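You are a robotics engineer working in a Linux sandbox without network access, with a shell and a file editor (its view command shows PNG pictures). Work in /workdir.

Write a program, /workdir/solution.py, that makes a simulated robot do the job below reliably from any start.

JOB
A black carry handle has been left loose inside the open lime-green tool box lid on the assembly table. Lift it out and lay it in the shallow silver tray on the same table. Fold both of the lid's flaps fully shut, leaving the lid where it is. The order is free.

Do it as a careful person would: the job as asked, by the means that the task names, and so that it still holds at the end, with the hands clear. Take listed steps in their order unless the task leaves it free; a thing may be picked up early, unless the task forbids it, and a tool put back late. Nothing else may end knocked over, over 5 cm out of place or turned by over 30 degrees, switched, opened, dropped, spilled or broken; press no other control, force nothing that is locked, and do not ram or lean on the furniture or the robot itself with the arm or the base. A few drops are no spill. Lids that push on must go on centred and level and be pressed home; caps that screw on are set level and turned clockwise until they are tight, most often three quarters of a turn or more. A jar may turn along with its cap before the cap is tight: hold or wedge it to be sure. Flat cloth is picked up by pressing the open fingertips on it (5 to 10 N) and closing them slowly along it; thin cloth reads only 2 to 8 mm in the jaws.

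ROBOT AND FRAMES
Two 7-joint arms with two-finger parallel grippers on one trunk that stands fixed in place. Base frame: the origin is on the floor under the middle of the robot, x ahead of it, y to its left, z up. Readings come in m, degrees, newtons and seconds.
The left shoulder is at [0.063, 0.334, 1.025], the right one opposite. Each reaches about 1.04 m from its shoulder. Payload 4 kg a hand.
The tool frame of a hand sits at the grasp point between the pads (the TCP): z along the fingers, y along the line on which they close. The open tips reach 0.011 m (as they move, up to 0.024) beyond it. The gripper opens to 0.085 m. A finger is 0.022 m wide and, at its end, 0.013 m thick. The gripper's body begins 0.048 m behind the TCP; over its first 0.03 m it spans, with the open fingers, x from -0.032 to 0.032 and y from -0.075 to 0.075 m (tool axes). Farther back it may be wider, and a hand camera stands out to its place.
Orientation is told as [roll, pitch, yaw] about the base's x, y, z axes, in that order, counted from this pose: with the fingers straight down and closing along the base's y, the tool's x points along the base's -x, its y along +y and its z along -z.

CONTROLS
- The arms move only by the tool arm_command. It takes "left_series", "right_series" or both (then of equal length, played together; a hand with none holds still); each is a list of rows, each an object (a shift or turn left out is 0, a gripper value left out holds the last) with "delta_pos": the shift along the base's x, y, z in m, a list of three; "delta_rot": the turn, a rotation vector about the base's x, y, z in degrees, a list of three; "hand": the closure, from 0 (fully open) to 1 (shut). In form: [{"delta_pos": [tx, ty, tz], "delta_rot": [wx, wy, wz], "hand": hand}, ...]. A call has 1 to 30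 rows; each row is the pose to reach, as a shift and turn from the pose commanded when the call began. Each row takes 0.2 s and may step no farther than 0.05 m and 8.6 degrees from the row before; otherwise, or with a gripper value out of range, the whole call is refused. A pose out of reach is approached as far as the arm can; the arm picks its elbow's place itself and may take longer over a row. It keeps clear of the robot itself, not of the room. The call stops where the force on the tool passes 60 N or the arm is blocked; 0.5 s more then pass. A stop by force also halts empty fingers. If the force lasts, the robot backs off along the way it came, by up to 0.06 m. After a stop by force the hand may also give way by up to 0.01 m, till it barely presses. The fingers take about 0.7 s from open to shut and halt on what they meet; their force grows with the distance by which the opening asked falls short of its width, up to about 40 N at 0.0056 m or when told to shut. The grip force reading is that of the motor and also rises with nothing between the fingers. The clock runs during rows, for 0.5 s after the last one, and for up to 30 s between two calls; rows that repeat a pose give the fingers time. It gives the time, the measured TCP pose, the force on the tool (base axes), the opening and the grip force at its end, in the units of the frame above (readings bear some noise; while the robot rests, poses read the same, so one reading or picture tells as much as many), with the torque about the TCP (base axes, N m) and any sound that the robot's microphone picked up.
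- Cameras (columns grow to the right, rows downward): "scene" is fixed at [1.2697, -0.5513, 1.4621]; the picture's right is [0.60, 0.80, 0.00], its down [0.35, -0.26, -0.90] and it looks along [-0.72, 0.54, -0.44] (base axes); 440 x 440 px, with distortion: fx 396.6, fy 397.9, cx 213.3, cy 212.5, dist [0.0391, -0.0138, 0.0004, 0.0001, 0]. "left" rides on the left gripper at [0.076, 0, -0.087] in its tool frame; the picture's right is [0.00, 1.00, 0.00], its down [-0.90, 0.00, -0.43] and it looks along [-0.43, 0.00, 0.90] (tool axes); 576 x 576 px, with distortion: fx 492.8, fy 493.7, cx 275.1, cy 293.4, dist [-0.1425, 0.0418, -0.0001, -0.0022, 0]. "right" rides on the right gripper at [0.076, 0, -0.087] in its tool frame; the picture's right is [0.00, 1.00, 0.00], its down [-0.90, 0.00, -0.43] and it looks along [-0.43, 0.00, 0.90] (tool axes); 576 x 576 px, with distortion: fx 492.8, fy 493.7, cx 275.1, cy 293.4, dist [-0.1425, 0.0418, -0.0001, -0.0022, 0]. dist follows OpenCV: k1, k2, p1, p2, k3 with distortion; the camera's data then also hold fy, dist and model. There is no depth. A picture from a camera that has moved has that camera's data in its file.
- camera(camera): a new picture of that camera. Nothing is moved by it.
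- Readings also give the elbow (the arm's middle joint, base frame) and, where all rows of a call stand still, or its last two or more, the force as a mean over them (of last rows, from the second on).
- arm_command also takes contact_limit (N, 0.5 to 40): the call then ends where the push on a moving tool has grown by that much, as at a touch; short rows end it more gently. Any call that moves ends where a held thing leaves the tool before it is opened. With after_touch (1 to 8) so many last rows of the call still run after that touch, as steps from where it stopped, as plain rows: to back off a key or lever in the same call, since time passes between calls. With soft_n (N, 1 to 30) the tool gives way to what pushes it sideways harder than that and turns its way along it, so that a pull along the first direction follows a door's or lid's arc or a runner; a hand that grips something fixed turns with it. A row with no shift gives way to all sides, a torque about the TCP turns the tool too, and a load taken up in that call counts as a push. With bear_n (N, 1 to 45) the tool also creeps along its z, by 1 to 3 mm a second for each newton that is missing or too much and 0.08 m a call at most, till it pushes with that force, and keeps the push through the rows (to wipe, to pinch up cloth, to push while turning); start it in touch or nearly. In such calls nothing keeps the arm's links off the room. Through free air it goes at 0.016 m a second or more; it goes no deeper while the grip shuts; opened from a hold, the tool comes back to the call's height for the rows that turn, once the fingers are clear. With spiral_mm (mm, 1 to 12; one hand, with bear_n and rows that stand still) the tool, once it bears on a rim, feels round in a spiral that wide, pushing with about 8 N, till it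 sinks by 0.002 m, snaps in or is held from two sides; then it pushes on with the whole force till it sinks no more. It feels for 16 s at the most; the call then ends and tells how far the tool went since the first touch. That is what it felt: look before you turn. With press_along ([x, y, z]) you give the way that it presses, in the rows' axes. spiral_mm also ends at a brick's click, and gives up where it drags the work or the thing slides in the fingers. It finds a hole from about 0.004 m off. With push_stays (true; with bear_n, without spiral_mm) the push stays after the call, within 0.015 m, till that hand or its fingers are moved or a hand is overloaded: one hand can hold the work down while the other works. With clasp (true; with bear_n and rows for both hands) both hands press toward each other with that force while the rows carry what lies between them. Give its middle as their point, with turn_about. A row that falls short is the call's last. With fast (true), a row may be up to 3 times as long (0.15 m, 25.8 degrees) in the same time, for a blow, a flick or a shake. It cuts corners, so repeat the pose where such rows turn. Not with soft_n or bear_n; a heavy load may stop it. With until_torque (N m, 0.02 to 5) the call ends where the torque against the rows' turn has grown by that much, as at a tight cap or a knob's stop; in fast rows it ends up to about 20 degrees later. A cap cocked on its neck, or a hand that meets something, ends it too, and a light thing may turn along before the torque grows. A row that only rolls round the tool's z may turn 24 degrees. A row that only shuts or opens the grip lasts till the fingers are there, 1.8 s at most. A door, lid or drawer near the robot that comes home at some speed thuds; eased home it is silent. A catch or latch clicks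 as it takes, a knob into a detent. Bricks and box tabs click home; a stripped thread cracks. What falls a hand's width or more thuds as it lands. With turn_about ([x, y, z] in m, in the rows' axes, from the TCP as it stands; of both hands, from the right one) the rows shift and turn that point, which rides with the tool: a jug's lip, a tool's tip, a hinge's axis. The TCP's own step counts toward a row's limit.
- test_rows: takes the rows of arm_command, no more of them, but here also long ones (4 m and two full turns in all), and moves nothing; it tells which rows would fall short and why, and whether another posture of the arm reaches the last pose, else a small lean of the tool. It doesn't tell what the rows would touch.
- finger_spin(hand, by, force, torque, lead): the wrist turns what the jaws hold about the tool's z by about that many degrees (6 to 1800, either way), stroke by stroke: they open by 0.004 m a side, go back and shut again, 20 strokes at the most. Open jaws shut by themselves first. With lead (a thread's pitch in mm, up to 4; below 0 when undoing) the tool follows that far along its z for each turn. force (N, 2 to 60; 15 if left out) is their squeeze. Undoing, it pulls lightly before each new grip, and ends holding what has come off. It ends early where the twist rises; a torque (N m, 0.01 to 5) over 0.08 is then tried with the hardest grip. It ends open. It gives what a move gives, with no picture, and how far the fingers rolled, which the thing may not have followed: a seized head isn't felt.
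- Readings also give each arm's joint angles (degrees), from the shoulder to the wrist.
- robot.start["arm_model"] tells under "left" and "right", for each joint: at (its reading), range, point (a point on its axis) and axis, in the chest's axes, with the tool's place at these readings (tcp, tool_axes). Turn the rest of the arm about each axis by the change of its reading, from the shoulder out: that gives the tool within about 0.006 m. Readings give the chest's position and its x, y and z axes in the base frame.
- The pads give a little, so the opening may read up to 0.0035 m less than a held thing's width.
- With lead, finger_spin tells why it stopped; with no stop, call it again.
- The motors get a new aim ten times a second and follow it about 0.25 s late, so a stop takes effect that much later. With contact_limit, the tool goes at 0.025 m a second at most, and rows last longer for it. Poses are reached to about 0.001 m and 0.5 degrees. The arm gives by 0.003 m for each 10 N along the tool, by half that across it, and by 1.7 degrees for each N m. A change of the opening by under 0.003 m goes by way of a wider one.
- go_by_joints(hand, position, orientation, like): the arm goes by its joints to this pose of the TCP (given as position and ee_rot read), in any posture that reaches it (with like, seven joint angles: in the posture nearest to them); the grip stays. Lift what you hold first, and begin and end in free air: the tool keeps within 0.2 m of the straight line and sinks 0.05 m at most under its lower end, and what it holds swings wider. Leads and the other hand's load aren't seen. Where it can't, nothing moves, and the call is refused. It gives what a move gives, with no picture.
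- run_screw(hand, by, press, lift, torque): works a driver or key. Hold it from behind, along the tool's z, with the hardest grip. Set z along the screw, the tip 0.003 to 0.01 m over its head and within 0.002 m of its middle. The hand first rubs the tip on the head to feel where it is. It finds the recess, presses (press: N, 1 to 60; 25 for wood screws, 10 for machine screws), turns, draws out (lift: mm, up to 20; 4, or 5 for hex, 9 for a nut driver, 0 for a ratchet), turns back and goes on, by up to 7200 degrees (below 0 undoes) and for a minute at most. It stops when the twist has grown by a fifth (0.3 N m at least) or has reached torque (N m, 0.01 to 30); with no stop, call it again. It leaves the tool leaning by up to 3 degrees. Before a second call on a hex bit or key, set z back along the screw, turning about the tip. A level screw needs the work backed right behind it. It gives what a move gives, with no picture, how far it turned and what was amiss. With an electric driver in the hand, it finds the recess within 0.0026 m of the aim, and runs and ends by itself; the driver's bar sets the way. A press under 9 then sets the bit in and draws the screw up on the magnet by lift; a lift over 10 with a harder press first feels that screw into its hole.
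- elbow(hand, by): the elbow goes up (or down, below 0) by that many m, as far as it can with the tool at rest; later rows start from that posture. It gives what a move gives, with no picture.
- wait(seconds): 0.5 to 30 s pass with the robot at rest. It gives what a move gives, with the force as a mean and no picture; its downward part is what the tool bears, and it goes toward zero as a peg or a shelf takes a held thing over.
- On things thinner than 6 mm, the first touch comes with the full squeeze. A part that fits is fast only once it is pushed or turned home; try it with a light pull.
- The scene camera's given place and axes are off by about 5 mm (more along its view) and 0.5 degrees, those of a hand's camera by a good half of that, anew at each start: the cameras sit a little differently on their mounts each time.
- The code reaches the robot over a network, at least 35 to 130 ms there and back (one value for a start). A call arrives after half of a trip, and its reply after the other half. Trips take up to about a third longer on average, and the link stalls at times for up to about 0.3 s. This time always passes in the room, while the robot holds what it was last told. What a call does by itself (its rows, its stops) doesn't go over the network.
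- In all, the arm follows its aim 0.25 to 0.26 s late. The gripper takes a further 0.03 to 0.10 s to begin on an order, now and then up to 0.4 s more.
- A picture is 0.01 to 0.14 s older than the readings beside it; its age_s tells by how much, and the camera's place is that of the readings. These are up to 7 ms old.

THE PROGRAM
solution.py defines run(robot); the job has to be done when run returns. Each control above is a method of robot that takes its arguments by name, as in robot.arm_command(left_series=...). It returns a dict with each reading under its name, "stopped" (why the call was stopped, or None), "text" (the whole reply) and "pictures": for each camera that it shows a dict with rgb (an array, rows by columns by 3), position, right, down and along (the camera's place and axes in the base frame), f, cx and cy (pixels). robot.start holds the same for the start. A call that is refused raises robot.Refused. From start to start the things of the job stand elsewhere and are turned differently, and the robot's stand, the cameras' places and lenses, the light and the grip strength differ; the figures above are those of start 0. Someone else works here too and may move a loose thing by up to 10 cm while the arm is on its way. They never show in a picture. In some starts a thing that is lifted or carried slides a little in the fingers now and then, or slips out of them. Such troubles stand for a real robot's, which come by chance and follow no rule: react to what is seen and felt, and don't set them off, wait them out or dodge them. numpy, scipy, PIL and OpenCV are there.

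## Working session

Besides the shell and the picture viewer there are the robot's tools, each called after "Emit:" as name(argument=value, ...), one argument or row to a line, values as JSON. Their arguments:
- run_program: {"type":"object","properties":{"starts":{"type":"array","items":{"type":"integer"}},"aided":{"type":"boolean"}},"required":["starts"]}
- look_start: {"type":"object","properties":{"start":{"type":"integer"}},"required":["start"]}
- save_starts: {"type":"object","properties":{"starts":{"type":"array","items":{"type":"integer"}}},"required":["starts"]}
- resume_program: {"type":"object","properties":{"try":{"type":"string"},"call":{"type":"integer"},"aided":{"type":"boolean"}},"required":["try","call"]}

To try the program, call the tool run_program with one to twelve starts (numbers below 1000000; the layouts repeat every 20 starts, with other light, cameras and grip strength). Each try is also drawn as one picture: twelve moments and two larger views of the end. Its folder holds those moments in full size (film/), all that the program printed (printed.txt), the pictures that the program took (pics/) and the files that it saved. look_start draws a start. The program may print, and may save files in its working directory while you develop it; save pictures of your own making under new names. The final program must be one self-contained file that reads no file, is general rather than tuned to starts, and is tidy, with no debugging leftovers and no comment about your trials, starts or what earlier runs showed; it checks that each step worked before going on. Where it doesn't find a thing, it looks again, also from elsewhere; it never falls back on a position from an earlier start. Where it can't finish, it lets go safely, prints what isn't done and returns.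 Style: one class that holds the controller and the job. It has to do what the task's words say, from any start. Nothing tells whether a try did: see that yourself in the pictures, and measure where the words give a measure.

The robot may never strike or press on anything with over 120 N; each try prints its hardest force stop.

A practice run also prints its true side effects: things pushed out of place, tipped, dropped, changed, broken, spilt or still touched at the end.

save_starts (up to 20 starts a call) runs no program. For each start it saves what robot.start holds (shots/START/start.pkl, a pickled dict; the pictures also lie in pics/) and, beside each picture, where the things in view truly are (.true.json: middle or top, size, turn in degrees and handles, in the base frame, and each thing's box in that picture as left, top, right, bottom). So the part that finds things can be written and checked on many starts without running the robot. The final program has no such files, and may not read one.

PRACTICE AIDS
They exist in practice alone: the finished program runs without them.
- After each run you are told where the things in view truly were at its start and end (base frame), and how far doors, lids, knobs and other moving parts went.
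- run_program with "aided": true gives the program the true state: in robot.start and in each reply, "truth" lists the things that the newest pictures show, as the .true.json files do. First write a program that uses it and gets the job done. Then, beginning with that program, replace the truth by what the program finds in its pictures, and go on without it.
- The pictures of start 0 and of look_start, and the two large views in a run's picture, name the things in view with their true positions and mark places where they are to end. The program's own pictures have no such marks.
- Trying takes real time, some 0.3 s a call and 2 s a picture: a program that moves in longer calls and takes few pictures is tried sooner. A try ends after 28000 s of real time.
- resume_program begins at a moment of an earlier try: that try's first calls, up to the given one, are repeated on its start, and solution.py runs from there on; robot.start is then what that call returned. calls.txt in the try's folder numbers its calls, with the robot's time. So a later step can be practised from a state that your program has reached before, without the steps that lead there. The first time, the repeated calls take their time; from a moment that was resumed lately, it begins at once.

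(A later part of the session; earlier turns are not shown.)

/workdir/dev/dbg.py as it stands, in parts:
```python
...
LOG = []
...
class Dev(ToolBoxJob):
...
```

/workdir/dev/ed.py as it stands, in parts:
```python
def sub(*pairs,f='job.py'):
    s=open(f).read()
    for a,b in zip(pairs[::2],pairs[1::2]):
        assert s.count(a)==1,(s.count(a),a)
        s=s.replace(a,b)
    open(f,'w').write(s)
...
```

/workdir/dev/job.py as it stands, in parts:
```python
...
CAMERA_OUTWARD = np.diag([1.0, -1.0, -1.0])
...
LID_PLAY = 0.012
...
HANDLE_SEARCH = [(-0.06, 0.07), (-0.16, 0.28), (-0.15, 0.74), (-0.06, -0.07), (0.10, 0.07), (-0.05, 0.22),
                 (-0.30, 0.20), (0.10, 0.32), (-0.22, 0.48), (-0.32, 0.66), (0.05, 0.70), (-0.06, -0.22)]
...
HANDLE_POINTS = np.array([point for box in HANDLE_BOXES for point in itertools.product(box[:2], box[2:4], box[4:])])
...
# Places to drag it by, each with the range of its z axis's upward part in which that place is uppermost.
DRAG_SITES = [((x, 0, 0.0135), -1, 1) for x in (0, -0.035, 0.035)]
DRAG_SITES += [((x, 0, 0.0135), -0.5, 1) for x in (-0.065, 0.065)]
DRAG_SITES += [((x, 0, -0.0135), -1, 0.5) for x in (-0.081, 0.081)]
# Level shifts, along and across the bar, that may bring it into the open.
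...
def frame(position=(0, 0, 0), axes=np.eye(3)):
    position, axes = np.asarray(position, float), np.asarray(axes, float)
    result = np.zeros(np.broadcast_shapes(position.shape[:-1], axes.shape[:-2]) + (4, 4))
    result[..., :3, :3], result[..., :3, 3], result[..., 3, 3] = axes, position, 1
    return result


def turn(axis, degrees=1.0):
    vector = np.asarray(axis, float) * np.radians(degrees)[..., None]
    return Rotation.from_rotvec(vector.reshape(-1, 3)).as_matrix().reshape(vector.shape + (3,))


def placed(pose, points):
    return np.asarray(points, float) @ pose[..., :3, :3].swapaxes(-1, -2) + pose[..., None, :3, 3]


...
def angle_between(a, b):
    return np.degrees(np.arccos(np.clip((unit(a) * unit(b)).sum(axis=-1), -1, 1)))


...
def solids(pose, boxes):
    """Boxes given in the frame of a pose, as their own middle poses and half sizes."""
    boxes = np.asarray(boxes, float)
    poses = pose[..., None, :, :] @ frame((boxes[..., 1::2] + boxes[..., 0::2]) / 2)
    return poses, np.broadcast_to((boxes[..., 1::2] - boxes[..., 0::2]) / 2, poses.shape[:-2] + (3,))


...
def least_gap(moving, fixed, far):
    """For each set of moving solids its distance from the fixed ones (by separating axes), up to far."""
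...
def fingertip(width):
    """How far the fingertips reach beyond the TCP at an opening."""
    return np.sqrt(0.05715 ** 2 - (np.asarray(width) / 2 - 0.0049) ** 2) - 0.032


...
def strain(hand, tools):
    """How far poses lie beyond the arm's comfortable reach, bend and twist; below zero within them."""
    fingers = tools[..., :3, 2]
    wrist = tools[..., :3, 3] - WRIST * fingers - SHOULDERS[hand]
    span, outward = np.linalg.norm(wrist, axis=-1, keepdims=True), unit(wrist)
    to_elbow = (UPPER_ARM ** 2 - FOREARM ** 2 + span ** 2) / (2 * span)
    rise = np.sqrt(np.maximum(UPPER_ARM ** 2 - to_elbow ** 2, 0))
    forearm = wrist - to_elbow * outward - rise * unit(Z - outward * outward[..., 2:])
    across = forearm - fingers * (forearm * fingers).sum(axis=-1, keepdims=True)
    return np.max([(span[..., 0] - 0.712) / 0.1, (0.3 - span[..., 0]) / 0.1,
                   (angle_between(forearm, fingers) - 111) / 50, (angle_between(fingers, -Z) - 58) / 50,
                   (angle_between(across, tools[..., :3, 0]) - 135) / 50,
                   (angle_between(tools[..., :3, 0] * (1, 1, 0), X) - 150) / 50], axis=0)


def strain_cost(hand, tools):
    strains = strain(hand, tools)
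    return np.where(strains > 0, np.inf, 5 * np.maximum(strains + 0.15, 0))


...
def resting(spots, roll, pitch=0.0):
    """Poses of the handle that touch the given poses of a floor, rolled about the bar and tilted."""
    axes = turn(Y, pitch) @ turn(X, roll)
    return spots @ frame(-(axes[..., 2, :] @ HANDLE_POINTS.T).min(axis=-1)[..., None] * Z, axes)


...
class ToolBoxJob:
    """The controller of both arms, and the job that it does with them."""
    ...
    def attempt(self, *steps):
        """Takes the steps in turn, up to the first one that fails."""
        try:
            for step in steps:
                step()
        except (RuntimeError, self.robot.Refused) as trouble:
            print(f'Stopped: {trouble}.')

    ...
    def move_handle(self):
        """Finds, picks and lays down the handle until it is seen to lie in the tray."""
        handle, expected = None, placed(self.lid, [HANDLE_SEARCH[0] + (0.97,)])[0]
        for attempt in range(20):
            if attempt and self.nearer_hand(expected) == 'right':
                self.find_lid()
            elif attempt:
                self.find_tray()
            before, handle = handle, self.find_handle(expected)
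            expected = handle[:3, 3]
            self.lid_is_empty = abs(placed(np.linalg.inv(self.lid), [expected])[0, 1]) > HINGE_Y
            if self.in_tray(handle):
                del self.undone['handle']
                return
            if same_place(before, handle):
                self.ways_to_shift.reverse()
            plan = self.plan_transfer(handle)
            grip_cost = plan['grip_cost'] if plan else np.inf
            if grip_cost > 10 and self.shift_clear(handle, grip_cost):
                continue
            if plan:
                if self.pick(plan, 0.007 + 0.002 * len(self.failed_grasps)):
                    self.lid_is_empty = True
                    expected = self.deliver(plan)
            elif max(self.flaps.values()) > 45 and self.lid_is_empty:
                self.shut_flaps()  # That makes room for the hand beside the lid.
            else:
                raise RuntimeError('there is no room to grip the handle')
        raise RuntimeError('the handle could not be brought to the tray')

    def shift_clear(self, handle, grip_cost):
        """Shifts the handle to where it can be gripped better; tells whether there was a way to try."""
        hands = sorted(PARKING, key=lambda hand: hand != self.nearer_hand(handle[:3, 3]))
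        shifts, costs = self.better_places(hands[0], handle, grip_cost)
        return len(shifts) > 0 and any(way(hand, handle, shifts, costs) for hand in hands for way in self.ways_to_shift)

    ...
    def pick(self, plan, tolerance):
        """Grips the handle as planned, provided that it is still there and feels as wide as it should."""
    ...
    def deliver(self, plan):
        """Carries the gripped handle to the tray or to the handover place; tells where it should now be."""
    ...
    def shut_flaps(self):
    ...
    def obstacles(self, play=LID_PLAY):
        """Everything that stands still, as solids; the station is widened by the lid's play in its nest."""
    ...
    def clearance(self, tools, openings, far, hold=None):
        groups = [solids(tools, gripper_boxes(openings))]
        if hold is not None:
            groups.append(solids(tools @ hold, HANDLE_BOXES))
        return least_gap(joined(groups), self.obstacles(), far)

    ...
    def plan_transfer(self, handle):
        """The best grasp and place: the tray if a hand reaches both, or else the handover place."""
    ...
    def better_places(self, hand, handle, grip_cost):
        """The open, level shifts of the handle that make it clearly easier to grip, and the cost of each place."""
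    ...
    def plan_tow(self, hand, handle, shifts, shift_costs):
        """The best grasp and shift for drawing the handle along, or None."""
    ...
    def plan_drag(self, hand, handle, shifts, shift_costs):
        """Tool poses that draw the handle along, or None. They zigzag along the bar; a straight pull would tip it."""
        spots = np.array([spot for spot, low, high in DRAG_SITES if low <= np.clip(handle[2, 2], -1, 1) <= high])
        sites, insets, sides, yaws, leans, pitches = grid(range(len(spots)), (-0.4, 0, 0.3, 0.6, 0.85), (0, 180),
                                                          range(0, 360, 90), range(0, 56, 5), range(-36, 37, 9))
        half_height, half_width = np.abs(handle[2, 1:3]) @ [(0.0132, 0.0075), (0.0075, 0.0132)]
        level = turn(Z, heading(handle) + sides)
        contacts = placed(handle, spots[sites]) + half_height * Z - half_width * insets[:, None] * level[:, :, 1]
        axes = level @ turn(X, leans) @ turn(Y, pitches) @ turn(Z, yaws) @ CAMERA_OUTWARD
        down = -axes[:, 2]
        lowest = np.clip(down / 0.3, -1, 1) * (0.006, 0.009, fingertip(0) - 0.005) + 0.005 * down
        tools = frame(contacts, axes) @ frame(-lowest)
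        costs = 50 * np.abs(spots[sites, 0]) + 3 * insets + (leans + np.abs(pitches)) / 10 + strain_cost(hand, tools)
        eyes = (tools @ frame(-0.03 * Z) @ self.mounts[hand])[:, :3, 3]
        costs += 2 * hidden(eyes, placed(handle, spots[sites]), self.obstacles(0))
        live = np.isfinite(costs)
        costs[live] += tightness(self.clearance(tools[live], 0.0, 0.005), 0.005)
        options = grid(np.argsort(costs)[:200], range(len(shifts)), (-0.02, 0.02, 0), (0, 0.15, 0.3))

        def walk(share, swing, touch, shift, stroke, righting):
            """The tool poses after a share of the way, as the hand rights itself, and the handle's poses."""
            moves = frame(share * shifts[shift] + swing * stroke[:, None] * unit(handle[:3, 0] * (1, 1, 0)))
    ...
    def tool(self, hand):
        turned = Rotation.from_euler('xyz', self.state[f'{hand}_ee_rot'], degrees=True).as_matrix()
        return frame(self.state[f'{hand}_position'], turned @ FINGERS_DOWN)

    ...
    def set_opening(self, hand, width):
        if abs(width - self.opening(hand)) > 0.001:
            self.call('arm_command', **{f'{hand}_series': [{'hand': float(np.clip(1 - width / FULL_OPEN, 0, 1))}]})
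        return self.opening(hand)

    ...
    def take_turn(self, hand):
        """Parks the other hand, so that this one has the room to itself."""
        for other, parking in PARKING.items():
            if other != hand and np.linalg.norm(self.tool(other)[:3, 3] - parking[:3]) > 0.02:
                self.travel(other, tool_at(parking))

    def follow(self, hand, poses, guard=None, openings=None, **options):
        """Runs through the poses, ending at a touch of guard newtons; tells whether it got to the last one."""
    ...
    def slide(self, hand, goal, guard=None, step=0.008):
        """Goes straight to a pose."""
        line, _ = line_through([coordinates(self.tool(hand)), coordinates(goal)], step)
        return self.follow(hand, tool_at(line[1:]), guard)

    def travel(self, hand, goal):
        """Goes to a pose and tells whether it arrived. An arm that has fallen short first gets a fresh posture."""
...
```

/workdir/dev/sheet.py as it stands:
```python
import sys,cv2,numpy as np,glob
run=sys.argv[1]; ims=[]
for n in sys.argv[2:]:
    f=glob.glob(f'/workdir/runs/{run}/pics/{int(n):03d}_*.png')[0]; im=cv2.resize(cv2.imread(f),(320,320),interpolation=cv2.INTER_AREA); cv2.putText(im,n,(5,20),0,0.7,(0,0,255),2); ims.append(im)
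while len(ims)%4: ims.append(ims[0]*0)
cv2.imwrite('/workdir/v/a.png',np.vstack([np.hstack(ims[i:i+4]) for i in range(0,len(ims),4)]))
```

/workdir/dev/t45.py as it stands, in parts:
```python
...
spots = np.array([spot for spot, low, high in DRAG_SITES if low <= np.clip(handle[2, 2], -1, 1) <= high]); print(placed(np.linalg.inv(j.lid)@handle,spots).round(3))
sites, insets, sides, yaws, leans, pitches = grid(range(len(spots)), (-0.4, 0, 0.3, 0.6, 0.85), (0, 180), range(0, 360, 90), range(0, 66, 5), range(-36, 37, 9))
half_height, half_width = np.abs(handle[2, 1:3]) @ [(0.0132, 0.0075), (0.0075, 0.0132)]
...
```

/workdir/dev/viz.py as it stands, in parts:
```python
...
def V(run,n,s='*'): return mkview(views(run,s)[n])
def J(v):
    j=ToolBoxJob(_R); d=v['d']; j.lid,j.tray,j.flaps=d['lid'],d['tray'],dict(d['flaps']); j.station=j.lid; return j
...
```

```bash
cd /workdir; python3 - <<'E'
import glob,cv2,numpy as np
ims=[]
for s in range(210,222):
    f=sorted(glob.glob(f'runs/068_start{s}/pics/*_left.png'))[-1]
    im=cv2.resize(cv2.imread(f),(320,320),interpolation=cv2.INTER_AREA); cv2.putText(im,str(s),(5,22),0,0.8,(0,0,255),2); ims.append(im)
cv2.imwrite('v/b.png',np.vstack([np.hstack(ims[i:i+4]) for i in range(0,12,4)]))
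E
python3 dev/sheet.py 068_start216 42 61 64 71 82 84 87 95 113 115 120 123 137 139 143 146
```

```text
(no output)
```

View /workdir/v/b.png

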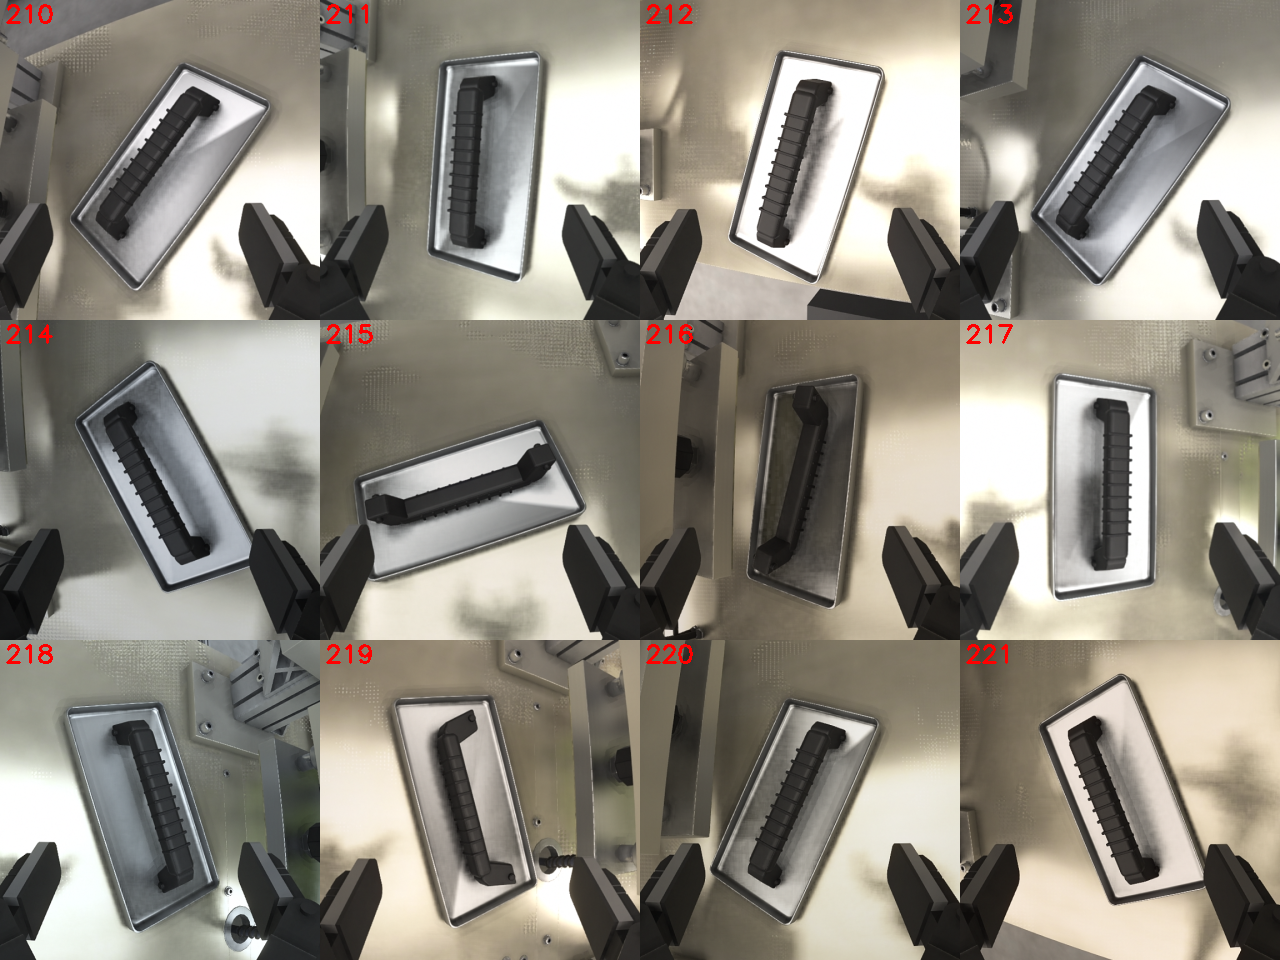

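View /workdir/v/a.png

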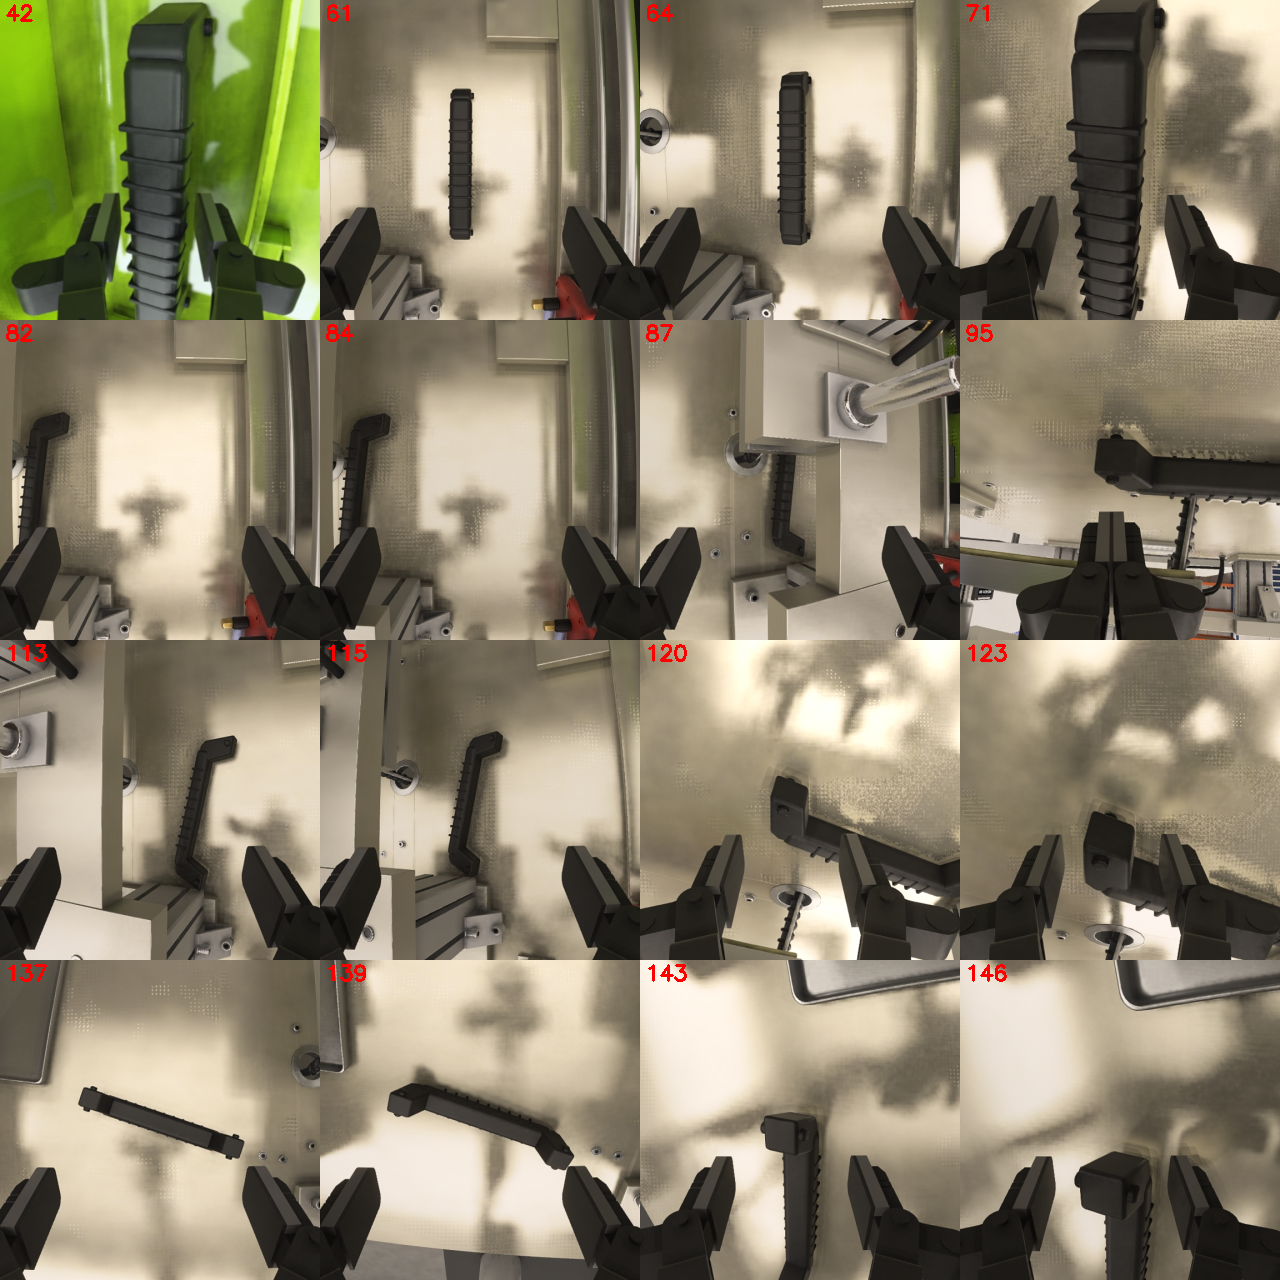

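```bash
cd /workdir; cat dev/drop.py; cat dev/slot.py | head -50; python3 - <<'E'
import glob,re
rows=[]
for f in sorted(glob.glob('/workdir/runs/0[4-6]*_start*/log.txt')):
    L=open(f).read().split('\n'); pend=None
    for i,l in enumerate(L):
        if 'held thing left' in l: pend='real'
        elif l.startswith('DROP'): pend='drop'
        elif 'find_handle' in l and pend:
            m=re.search(r'P(\[[^\]]*\])',l)
            if m:
                p=eval(m.group(1)); rows.append((f.split('/')[3],pend,p))
            pend=None
import collections
print(collections.Counter(r[1] for r in rows))
for r in rows:
    p=r[2]
    if 0.40<p[1]<0.57 and p[2]<0.92: print(r[0],r[1],[round(v,3) for v in p[:3]],[round(v) for v in p[3:]])
E
```

```text
# deliberate drops (development only)
class Drops: left = 6; at = None; rng = None
_deliver = Dev.deliver
def deliver(self, plan):
    if Drops.rng is None: Drops.rng = np.random.default_rng(int(abs(self.robot.start['pictures']['left']['f']) * 1000))
    Drops.at = (Drops.rng.uniform(0.08, 0.55) if plan['to_tray'] else Drops.rng.uniform(0.05, 0.42)) if Drops.left else None
    r = _deliver(self, plan); Drops.at = None
    return r
Dev.deliver = deliver
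_follow = ToolBoxJob.follow
def follow(self, hand, poses, guard=None, openings=None, **o):
    if Drops.at is not None and self.holding(hand):
        pts = np.array([self.tool(hand)[:3, 3]] + [p[:3, 3] for p in poses]); d = np.cumsum(np.linalg.norm(np.diff(pts, axis=0), axis=1))
        if d[-1] > Drops.at:
            k = int(np.searchsorted(d, Drops.at)); Drops.at = None; Drops.left -= 1
            P = list(poses[:k + 2]); P += [P[-1]] * (k + 2 - len(P)); w = self.opening(hand)
            if not _follow(self, hand, P, None, [0.0] * k + [w + 0.014] * 2): LOG.append('(cut short)')
            LOG.append(f'DROP {hand} at {fmt(self, P[k] @ self.held[hand], False)}')
            self.call('wait', seconds=0.5); self.call('arm_command', **{hand + '_series': [{'hand': 1}]}); self.holding(hand)
            return False
        Drops.at -= d[-1]
    return _follow(self, hand, poses, guard, openings, **o)
Dev.follow = follow
Dev.shut_flaps_real = Dev.shut_flaps
def run_(self):
    self.attempt(self.get_ready, self.find_station, self.find_tray, self.move_handle)
    LOG.append('RESULT %s drops left %d' % ('FAIL' if 'handle' in self.undone else 'OK', Drops.left))
Dev.run = run_

# deliberate releases over the near press (development only)
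class Drops: left = 3; rng = None
_deliver = Dev.deliver
def deliver(self, plan):
    if Drops.rng is None: Drops.rng = np.random.default_rng(int(abs(self.robot.start['pictures']['left']['f']) * 1000))
    hand = plan['hand']
    if not (plan['to_tray'] and Drops.left): return _deliver(self, plan)
    self.ease_out(hand)
    if not self.holding(hand): return _deliver(self, plan)
    h = np.linalg.inv(self.station) @ self.tool(hand) @ self.held[hand]
    for _ in range(200):
        r = Drops.rng
        if Drops.left == 3: p, yaw = (-0.079, r.uniform(0.48, 0.51), 1.165), r.uniform(82, 98)
        else: p, yaw = (r.uniform(-0.25, -0.1), r.uniform(0.43, 0.53), r.uniform(1.07, 1.16)), r.uniform(0, 180)
        goal = self.station @ frame(p, turn(Z, yaw + r.choice([0, 180]) - heading(h)) @ h[:3, :3]) @ np.linalg.inv(self.held[hand])
        if strain(hand, goal) < -0.02 and self.clearance(goal[None], self.opening(hand), 0.02, self.held[hand])[0] > 0.004: break
    else: return _deliver(self, plan)
    self.travel(hand, goal); Drops.left -= 1
    where = (goal @ self.held[hand])[:3, 3] if self.held[hand] is not None else goal[:3, 3]
    LOG.append(f'DROP {hand} at {np.round(p, 3)} {yaw:.0f}')
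    self.set_opening(hand, self.opening(hand) + 0.014); self.call('wait', seconds=0.5); self.held[hand] = None
    return np.r_[where[:2], self.floor_under(where) + 0.02]
Dev.deliver = deliver
def run_(self):
    self.attempt(self.get_ready, self.find_station, self.find_tray, self.move_handle)
    LOG.append('RESULT %s drops left %d' % ('FAIL' if 'handle' in self.undone else 'OK', Drops.left))
Dev.run = run_
Counter({'drop': 147, 'real': 46})
044_start116 real [-0.148, 0.451, 0.863] [90, 0, 20]
055_start137 drop [-0.166, 0.415, 0.864] [90, 0, -1]
062_start144 drop [-0.093, 0.456, 0.864] [90, 0, -8]
062_start145 drop [-0.162, 0.41, 0.871] [-180, 0, 113]
062_start145 drop [-0.181, 0.564, 0.871] [180, 0, 100]
064_start150 drop [-0.296, 0.537, 0.863] [88, 0, 115]
066_start169 drop [-0.141, 0.423, 0.864] [90, 0, 151]
066_start169 real [-0.155, 0.404, 0.864] [90, 0, -2]
067_start175 drop [-0.14, 0.45, 0.864] [90, 0, 13]
067_start181 drop [-0.088, 0.46, 0.864] [-90, 0, 138]
```

```bash
cd /workdir/dev; cat viz.py | head -50; cat > t70.py <<'E'
from viz import *
import job as M, time
v=V('067',27,175); j=J(v)
j.station=j.lid
for flaps in (90.,0.):
    j.flaps={1:flaps,-1:flaps}
    for p,roll,yaw in (((-0.1395,0.45,0.8635),90,13),((-0.134,0.464,0.8635),90,13),((-0.148,0.4765,0.8635),90,13),((-0.093,0.456,0.8635),90,-8),((-0.088,0.46,0.8635),-90,138),((-0.16,0.47,0.8635),-90,5),((-0.18,0.49,0.8635),90,0)):
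        h=j.station@M.frame(p,M.turn(M.Z,yaw)@M.turn(M.X,roll))
        t=time.time()
        sh,c=j.better_places('left',h,np.inf)
        out=[]
        for hand in ('left','right'):
            path=j.plan_drag(hand,h,sh,c) if len(sh) else None
            if path is None: out.append(None); continue
            T=path[0]; down=-T[2,:3]
            low=np.clip(down/0.3,-1,1)*(0.006,0.009,M.fingertip(0)-0.005)+0.005*down
            loc=M.placed(np.linalg.inv(h)@T,[low])[0]
            out.append((loc.round(4).tolist(),int(M.angle_between(T[:3,2],-M.Z)),(np.linalg.inv(j.station)@path[-1])[:2,3].round(3).tolist()))
        print(flaps,p,roll,yaw,len(sh),out,'%.0fs'%(time.time()-t),flush=True)
E
python3 t70.py
```

```text
from job import *
def draw(view,feature,parts,screens=None,scale=2,crop=True,size=None):
    im=np.uint8(np.clip(view['rgb'][...,::-1],0,255)).copy(); im=np.uint8(im*(0.6+0.4*view['free'][...,None]))
    im=cv2.resize(im,None,fx=scale,fy=scale,interpolation=cv2.INTER_CUBIC)
    w,n=outline(view,parts,screens); px=project(view,w@np.vstack(parts))
    if len(px):
      m,pk=edge_offsets(view[feature],px,n,3)
      for p,a,b in zip(px,m,pk):
        cv2.circle(im,tuple(np.int32(((p+.5)*scale-.5)*16)),18,(255,0,255) if b>.15 and abs(a)<1.5 else (0,0,255) if b>.15 else (255,100,0),-1,cv2.LINE_AA,4)
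    if crop:
        q=project(view,np.vstack(parts)).clip(0,639)*scale; c=(q.min(0)+q.max(0))/2; h=int(max(q.max(0)-q.min(0))/2+20)
        im=cv2.getRectSubPix(im,(2*h,2*h),tuple(map(float,c)))
    return cv2.resize(im,(size,size),interpolation=cv2.INTER_AREA) if size else im
def hp(H): return [placed(H,p) for p in HANDLE_PARTS]
def tile(ims,cols,name='../v/a.png'):
    ims=list(ims)
    while len(ims)%cols: ims.append(ims[0]*0)
    cv2.imwrite(name,np.vstack([np.hstack(ims[i:i+cols]) for i in range(0,len(ims),cols)]))
import pickle,glob
class _R: start=pickle.load(open('../shots/0/start.pkl','rb'))
_c={}
def views(run,s='*'):
    f=glob.glob(f'../runs/{run:03d}_start{s}/views.pkl')[0]
    if f not in _c: _c[f]=pickle.load(open(f,'rb'))
    return _c[f]
def mkview(d):
    if d['shot']['rgb'].ndim<3: d['shot']['rgb']=cv2.imdecode(d['shot']['rgb'],1)
    v=ToolBoxJob.undistorted(d['shot'],d['camera']); sh=d['shot']
    lens=np.array([[sh['f'],0,sh['cx']],[0,sh['fy'],sh['cy']],[0,0,1]]); ideal=np.array([[FOCAL,0,320],[0,FOCAL,320],[0,0,1.]])
    u,w=cv2.initUndistortRectifyMap(lens,np.array(sh['dist'],float),None,ideal,(640,640),cv2.CV_32FC1)
    v['rgb']=cv2.remap(sh['rgb'],u,w,cv2.INTER_LINEAR).astype(np.float32)
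    v['free']=np.unpackbits(d['free']).reshape(640,640).astype(np.float32); v['truth']=d['truth']; v['d']=d
    return v
def V(run,n,s='*'): return mkview(views(run,s)[n])
def J(v):
    j=ToolBoxJob(_R); d=v['d']; j.lid,j.tray,j.flaps=d['lid'],d['tray'],dict(d['flaps']); j.station=j.lid; return j
def eu(j,h): 
    h=np.linalg.inv(j.lid)@h
    return h[:3,3].round(4).tolist()+Rotation.from_matrix(h[:3,:3]).as_euler('xyz',degrees=True).round(1).tolist()
def wire(im,v,sol,col=(0,255,255)):
    for P,h in zip(*sol):
        c=placed(P,corners(np.ravel(np.c_[-h,h])))
        for a,b in itertools.combinations(range(8),2):
            if bin(a^b).count('1')==1:
                pts=np.linspace(c[a],c[b],12); loc=(pts-v['camera'][:3,3])@v['camera'][:3,2]; q=project(v,pts[loc>0.05])
                if len(q)>1: cv2.polylines(im,[np.int32(q*16)],False,col,1,cv2.LINE_AA,4)
    return imTraceback (most recent call last):
  File "/workdir/dev/t70.py", line 3, in <module>
    v=V('067',27,175); j=J(v)
  File "/workdir/dev/viz.py", line 34, in V
    def V(run,n,s='*'): return mkview(views(run,s)[n])
                                      ~~~~~^^^^^^^
  File "/workdir/dev/viz.py", line 23, in views
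    f=glob.glob(f'../runs/{run:03d}_start{s}/views.pkl')[0]
                          ^^^^^^^^^
ValueError: Unknown format code 'd' for object of type 'str'
```

```bash
cd /workdir/dev; sed -i "s/V('067',27,175)/V(67,27,175)/" t70.py; python3 t70.py
```

```text
90.0 (-0.1395, 0.45, 0.8635) 90 13 10 [([0.0, 0.0132, 0.018], 47, [-0.119, 0.36]), ([-0.065, 0.0132, 0.0105], 52, [-0.173, 0.316])] 20s
90.0 (-0.134, 0.464, 0.8635) 90 13 11 [None, ([-0.065, 0.0132, 0.0199], 52, [-0.175, 0.356])] 19s
90.0 (-0.148, 0.4765, 0.8635) 90 13 5 [None, None] 16s
90.0 (-0.093, 0.456, 0.8635) 90 -8 15 [([-0.0, 0.0132, 0.0199], 52, [-0.107, 0.361]), ([0.035, 0.0132, 0.018], 47, [-0.071, 0.359])] 18s
90.0 (-0.088, 0.46, 0.8635) -90 138 10 [([-0.065, -0.0132, 0.0105], 55, [-0.096, 0.354]), ([-0.065, -0.0132, 0.0105], 55, [-0.096, 0.354])] 14s
90.0 (-0.16, 0.47, 0.8635) -90 5 6 [None, None] 11s
90.0 (-0.18, 0.49, 0.8635) 90 0 2 [None, None] 12s
0.0 (-0.1395, 0.45, 0.8635) 90 13 10 [([0.0, 0.0132, 0.0105], 52, [-0.121, 0.366]), ([-0.065, 0.0132, 0.0135], 52, [-0.172, 0.313])] 21s
0.0 (-0.134, 0.464, 0.8635) 90 13 11 [([-0.035, 0.0132, 0.0135], 55, [-0.202, 0.376]), ([-0.035, 0.0132, 0.0158], 55, [-0.222, 0.344])] 22s
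0.0 (-0.148, 0.4765, 0.8635) 90 13 5 [([-0.035, 0.0132, 0.0199], 55, [-0.16, 0.375]), ([-0.065, 0.0132, 0.0199], 55, [-0.18, 0.332])] 19s
0.0 (-0.093, 0.456, 0.8635) 90 -8 15 [([0.0, 0.0132, 0.0105], 54, [-0.105, 0.37]), ([0.0, 0.0132, 0.0105], 54, [-0.105, 0.37])] 21s
0.0 (-0.088, 0.46, 0.8635) -90 138 10 [([-0.065, -0.0132, 0.0199], 47, [-0.13, 0.39]), ([-0.065, -0.0132, 0.0105], 46, [-0.076, 0.375])] 16s
0.0 (-0.16, 0.47, 0.8635) -90 5 6 [None, None] 12s
0.0 (-0.18, 0.49, 0.8635) 90 0 2 [None, None] 12s
```

```bash
cd /workdir/dev; cat ed.py; cat > e66.py <<'E'
from ed import *
sub('''        handle, expected = None, placed(self.lid, [HANDLE_SEARCH[0] + (0.97,)])[0]
''','''        handle, expected, room_made = None, placed(self.lid, [HANDLE_SEARCH[0] + (0.97,)])[0], False
''')
sub('''            if grip_cost > 10 and self.shift_clear(handle, grip_cost):
                continue
            if plan:
                if self.pick(plan, 0.007 + 0.002 * len(self.failed_grasps)):
                    self.lid_is_empty = True
                    expected = self.deliver(plan)
            elif max(self.flaps.values()) > 45 and self.lid_is_empty:
                self.shut_flaps()  # That makes room for the hand beside the lid.
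            else:
                raise RuntimeError('there is no room to grip the handle')
''','''            if grip_cost > 10 and self.lid_is_empty and not room_made:
                self.shut_flaps()  # That makes room for the hand beside the lid.
                handle, room_made = None, True
            elif grip_cost > 10 and self.shift_clear(handle, grip_cost):
                continue
            elif plan is None:
                raise RuntimeError('there is no room to grip the handle')
            elif self.pick(plan, 0.007 + 0.002 * len(self.failed_grasps)):
                self.lid_is_empty = True
                expected = self.deliver(plan)
''')
E
python3 e66.py; diff job.py job_068.py
cat > t71.py <<'E'
import sys,time,types,numpy as np
from viz import V
import viz
src=open('job.py').read()
if sys.argv[1]=='c':
    src=src.replace("(angle_between(fingers, -Z) - 58) / 50","(angle_between(fingers, -Z) - 68) / 50").replace("range(0, 56, 5), range(-36, 37, 9))","range(0, 66, 5), range(-36, 37, 9))")
M=types.ModuleType('m'); exec(src,M.__dict__)
v=V(67,27,175); j=M.ToolBoxJob(viz._R); d=v['d']; j.lid,j.tray=d['lid'],d['tray']; j.station=j.lid; j.flaps={1:0.,-1:0.}
r=np.random.default_rng(1); n=0
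while n<30:
    p=(r.uniform(-0.22,-0.04),r.uniform(0.44,0.53)); yaw=r.normal(0,25)+r.choice([0,180]); roll=r.choice([90,90,90,180])
    h=M.resting(j.station@M.frame(p+(0.85,),M.turn(M.Z,yaw)),float(roll))
    if M.least_gap(M.solids((M.frame(0.003*M.Z)@h)[None],M.HANDLE_BOXES),j.obstacles(0),0.002)[0]<=0: continue
    n+=1; t=time.time()
    plan=j.plan_transfer(h); g=plan['grip_cost'] if plan else np.inf
    sh,c=j.better_places('left',h,g); out=None
    for hand in ('left','right'):
        if not len(sh): break
        if j.plan_tow(hand,h,sh,c): out='tow '+hand; break
        path=j.plan_drag(hand,h,sh,c)
        if path is None: continue
        T=path[0]; down=-T[2,:3]
        low=np.clip(down/0.3,-1,1)*(0.006,0.009,M.fingertip(0)-0.005)+0.005*down
        loc=M.placed(np.linalg.inv(h)@T,[low])[0]
        out=(hand,loc.round(4).tolist(),int(M.angle_between(T[:3,2],-M.Z)),(np.linalg.inv(j.station)@path[-1])[:2,3].round(2).tolist()); break
    print(np.round(p,3),roll,round(yaw),'g=%.0f'%g,len(sh),out,'%.0fs'%(time.time()-t),flush=True)
E
(OMP_NUM_THREADS=1 timeout 560 python3 t71.py b > t71b.txt 2>&1 &) ; OMP_NUM_THREADS=1 timeout 560 python3 t71.py c > t71c.txt 2>&1; sleep 5; cat t71b.txt; echo; cat t71c.txt
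```

```text
def sub(*pairs,f='job.py'):
    s=open(f).read()
    for a,b in zip(pairs[::2],pairs[1::2]):
        assert s.count(a)==1,(s.count(a),a)
        s=s.replace(a,b)
    open(f,'w').write(s)
def between(a,b,new,f='job.py'):
    s=open(f).read(); assert s.count(a)==1,(s.count(a),a); i=s.index(a); k=s.index(b,i+1)
    open(f,'w').write(s[:i]+new+s[k:])
456c456
<         handle, expected, room_made = None, placed(self.lid, [HANDLE_SEARCH[0] + (0.97,)])[0], False
---
>         handle, expected = None, placed(self.lid, [HANDLE_SEARCH[0] + (0.97,)])[0]
472,475c472
<             if grip_cost > 10 and self.lid_is_empty and not room_made:
<                 self.shut_flaps()  # That makes room for the hand beside the lid.
<                 handle, room_made = None, True
<             elif grip_cost > 10 and self.shift_clear(handle, grip_cost):
---
>             if grip_cost > 10 and self.shift_clear(handle, grip_cost):
477c474,480
<             elif plan is None:
---
>             if plan:
>                 if self.pick(plan, 0.007 + 0.002 * len(self.failed_grasps)):
>                     self.lid_is_empty = True
>                     expected = self.deliver(plan)
>             elif max(self.flaps.values()) > 45 and self.lid_is_empty:
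>                 self.shut_flaps()  # That makes room for the hand beside the lid.
>             else:
479,481d481
<             elif self.pick(plan, 0.007 + 0.002 * len(self.failed_grasps)):
<                 self.lid_is_empty = True
<                 expected = self.deliver(plan)
[-0.164  0.478] 90 -13 g=inf 3 ('left', [0.065, 0.0132, 0.018], 55, [-0.12, 0.37]) 40s
[-0.121  0.442] 90 181 g=inf 8 ('left', [0.035, 0.0132, 0.0112], 55, [-0.15, 0.34]) 38s
[-0.085  0.465] 180 32 g=20 0 None 30s
[-0.105  0.517] 90 163 g=28 1 tow left 32s
[-0.171  0.441] 90 7 g=inf 8 ('left', [0.0, 0.0132, 0.018], 45, [-0.16, 0.31]) 36s
[-0.059  0.478] 90 199 g=inf 16 ('left', [0.081, 0.0132, -0.0135], 52, [-0.16, 0.37]) 31s
[-0.101  0.462] 90 185 g=inf 14 ('left', [0.081, 0.0132, -0.018], 50, [-0.17, 0.32]) 35s
[-0.07   0.446] 90 17 g=inf 10 ('left', [-0.065, 0.0132, 0.0158], 40, [-0.18, 0.31]) 31s
[-0.149  0.441] 90 174 g=inf 6 ('left', [-0.0, 0.0132, 0.0165], 55, [-0.08, 0.36]) 35s
[-0.102  0.479] 90 22 g=inf 12 ('left', [-0.065, 0.0132, 0.0199], 52, [-0.18, 0.37]) 33s
[-0.074  0.471] 90 190 g=inf 16 ('left', [0.081, 0.0132, -0.0105], 55, [-0.14, 0.37]) 32s
[-0.041  0.462] 90 -3 g=inf 8 ('left', [-0.035, 0.0132, 0.0135], 55, [-0.16, 0.37]) 26s
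[-0.174  0.509] 90 201 g=inf 5 ('left', [-0.0, 0.0132, 0.0105], 54, [-0.15, 0.59]) 33s
[-0.114  0.516] 90 142 g=28 2 tow left 36s
[-0.139  0.473] 90 -25 g=inf 5 ('left', [0.065, 0.0132, 0.0199], 50, [-0.12, 0.36]) 43s
[-0.169  0.468] 90 167 g=inf 3 ('left', [-0.081, 0.0132, -0.0105], 54, [-0.1, 0.39]) 37s

[-0.164  0.478] 90 -13 g=inf 3 ('left', [0.065, 0.0132, 0.018], 55, [-0.12, 0.37]) 42s
[-0.121  0.442] 90 181 g=inf 8 ('left', [0.035, 0.0132, 0.0112], 55, [-0.15, 0.34]) 41s
[-0.085  0.465] 180 32 g=20 0 None 30s
[-0.105  0.517] 90 163 g=28 1 tow left 34s
[-0.171  0.441] 90 7 g=inf 8 ('left', [0.0, 0.0132, 0.018], 45, [-0.16, 0.31]) 37s
[-0.059  0.478] 90 199 g=inf 16 ('left', [0.081, 0.0132, -0.0135], 52, [-0.16, 0.37]) 32s
[-0.101  0.462] 90 185 g=inf 14 ('left', [0.081, 0.0132, -0.018], 50, [-0.17, 0.32]) 34s
[-0.07   0.446] 90 17 g=inf 10 ('left', [-0.065, 0.0132, 0.0158], 40, [-0.18, 0.31]) 29s
[-0.149  0.441] 90 174 g=inf 6 ('left', [-0.0, 0.0132, 0.0165], 55, [-0.08, 0.36]) 36s
[-0.102  0.479] 90 22 g=inf 12 ('left', [-0.065, 0.0132, 0.0199], 52, [-0.18, 0.37]) 33s
[-0.074  0.471] 90 190 g=inf 16 ('left', [0.081, 0.0132, -0.0105], 55, [-0.14, 0.37]) 34s
[-0.041  0.462] 90 -3 g=inf 8 ('left', [-0.035, 0.0132, 0.0135], 55, [-0.16, 0.37]) 28s
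[-0.174  0.509] 90 201 g=inf 5 ('left', [-0.0, 0.0132, 0.0105], 54, [-0.15, 0.59]) 35s
[-0.114  0.516] 90 142 g=28 2 tow left 37s
[-0.139  0.473] 90 -25 g=inf 5 ('left', [0.065, 0.0132, 0.0199], 50, [-0.12, 0.36]) 45s
```

```bash
cd /workdir/dev; cat > e67.py <<'E'
from ed import *
sub('''DRAG_SITES = [((x, 0, 0.0135), -1, 1) for x in (0, -0.035, 0.035)]
DRAG_SITES += [((x, 0, 0.0135), -0.5, 1) for x in (-0.065, 0.065)]
''','''DRAG_SITES = [((x, 0, 0.012), -1, 1) for x in (0, -0.035, 0.035)]
DRAG_SITES += [((x, 0, 0.012), -0.5, 1) for x in (-0.065, 0.065)]
''')
sub('''(-0.4, 0, 0.3, 0.6, 0.85), (0, 180),''','''(-0.6, 0, 0.45, 0.9, 1.25), (0, 180),''')
sub('''        half_height, half_width = np.abs(handle[2, 1:3]) @ [(0.0132, 0.0075), (0.0075, 0.0132)]
''','''        half_height, half_flat = np.abs(handle[2, 1:3]) @ [(0.0132, 0.0045), (0.009, 0.009)]
''')
sub('''half_height * Z - half_width * insets''','''half_height * Z - half_flat * insets''')
sub('''        costs = 50 * np.abs(spots[sites, 0]) + 3 * insets + (leans + np.abs(pitches)) / 10 + strain_cost(hand, tools)
''','''        costs = 50 * np.abs(spots[sites, 0]) + 2 * insets + (leans + np.abs(pitches)) / 10 + strain_cost(hand, tools)
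        costs += 6 * (insets > 1)  # Pressure on the bevel beside the flat squeezes the handle away.
''')
E
python3 e67.py
cat > tuck.py <<'E'

# pushes the handle under the near press (development only)
class Tuck: left = 2; rng = None
_find = Dev.find_handle
def lean_pose(self, x, y, z, most=56):
    leans = np.arange(0, most, 2.0)
    axes = turn(X, leans) @ turn(Z, -90) @ CAMERA_OUTWARD
    best = None
    for yaw in (-90, 90):
        axes = turn(X, leans) @ turn(Z, yaw) @ CAMERA_OUTWARD
        tools = self.station @ frame((x, y, z), axes) @ frame(-(fingertip(0) - 0.004) * Z)
        gaps = np.where(strain('left', tools) < 0, self.clearance(frame(0.0 * Z) @ tools, 0.0, 0.02), -1)
        if yaw == -90: best = tools, gaps
    return best
def push(self, x, y0, y1, z):
    ys = np.linspace(y0, y1, int(abs(y1 - y0) / 0.004) + 2); poses = []; k = None
    self.obstacles_all = self.obstacles
    self.obstacles = lambda play=LID_PLAY: tuple(a[1:] for a in self.obstacles_all(play))
    for y in ys:
        tools, gaps = lean_pose(self, x, y, z)
        score = np.minimum(gaps, 0.02) - 1e-5 * np.arange(len(gaps))
        if k is None: k = int(np.argmax(score))
        else:
            lo = max(k - 2, 0); k = lo + int(np.argmax(score[lo:k + 3]))
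        if gaps[k] < 0.002: break
        poses.append(tools[k])
    del self.obstacles
    self.take_turn('left'); self.set_opening('left', 0)
    self.travel('left', frame(0.06 * Z) @ poses[0]); self.slide('left', poses[0], guard=6)
    ok = ToolBoxJob.follow(self, 'left', poses, 10)
    LOG.append(f'TUCK push {ok} to y={ys[len(poses) - 1]:.3f} of {y1:.3f}')
    self.slide('left', frame(0.004 * Z) @ self.tool('left') @ frame(-0.03 * Z), guard=10)
def find_handle(self, expected):
    if Tuck.rng is None: Tuck.rng = np.random.default_rng(int(abs(self.robot.start['pictures']['left']['f']) * 1000))
    r = Tuck.rng; h = _find(self, expected); s = np.linalg.inv(self.station) @ h
    if Tuck.left and np.linalg.norm(s[:2, 3] - (-0.16, 0.31)) < 0.05 and abs(s[0, 0]) > 0.95 and s[2, 3] < 0.88:
        Tuck.left -= 1
        if s[2, 2] > 0.9:
            way = r.choice([-1, -1, 1])
            push(self, s[0, 3], s[1, 3] - way * 0.032, s[1, 3] + way * 0.03, 0.886)
            h = _find(self, h[:3, 3]); s = np.linalg.inv(self.station) @ h
        y = placed(s, HANDLE_POINTS)[:, 1].min()
        goal = r.uniform(0.42, 0.455)
        push(self, s[0, 3] + r.uniform(-0.012, 0.012), y - 0.018, goal, 0.8615)
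        LOG.append('DROP tucked')
        h = _find(self, placed(self.station, [(-0.16, 0.44, 0.87)])[0])
    return h
Dev.find_handle = find_handle
_place = ToolBoxJob.plan_place
def plan_place(self, hand, holds, hold_costs, widths, to_tray):
    if to_tray and Tuck.left: return None, None, np.inf
    return _place(self, hand, holds, hold_costs, widths, to_tray)
Dev.plan_place = plan_place
def run_(self):
    self.attempt(self.get_ready, self.find_station, self.find_tray, self.move_handle)
    LOG.append('RESULT %s tucks left %d' % ('FAIL' if 'handle' in self.undone else 'OK', Tuck.left))
Dev.run = run_
E
cat mk.sh; ./mk.sh tuck.py; awk 'length>120' job.py; cd ..; python3 -c "import solution"
```

```text
#!/bin/sh
cd /workdir/dev; cat job.py dbg.py $@ > ../solution.py; python3 -m py_compile ../solution.py
```

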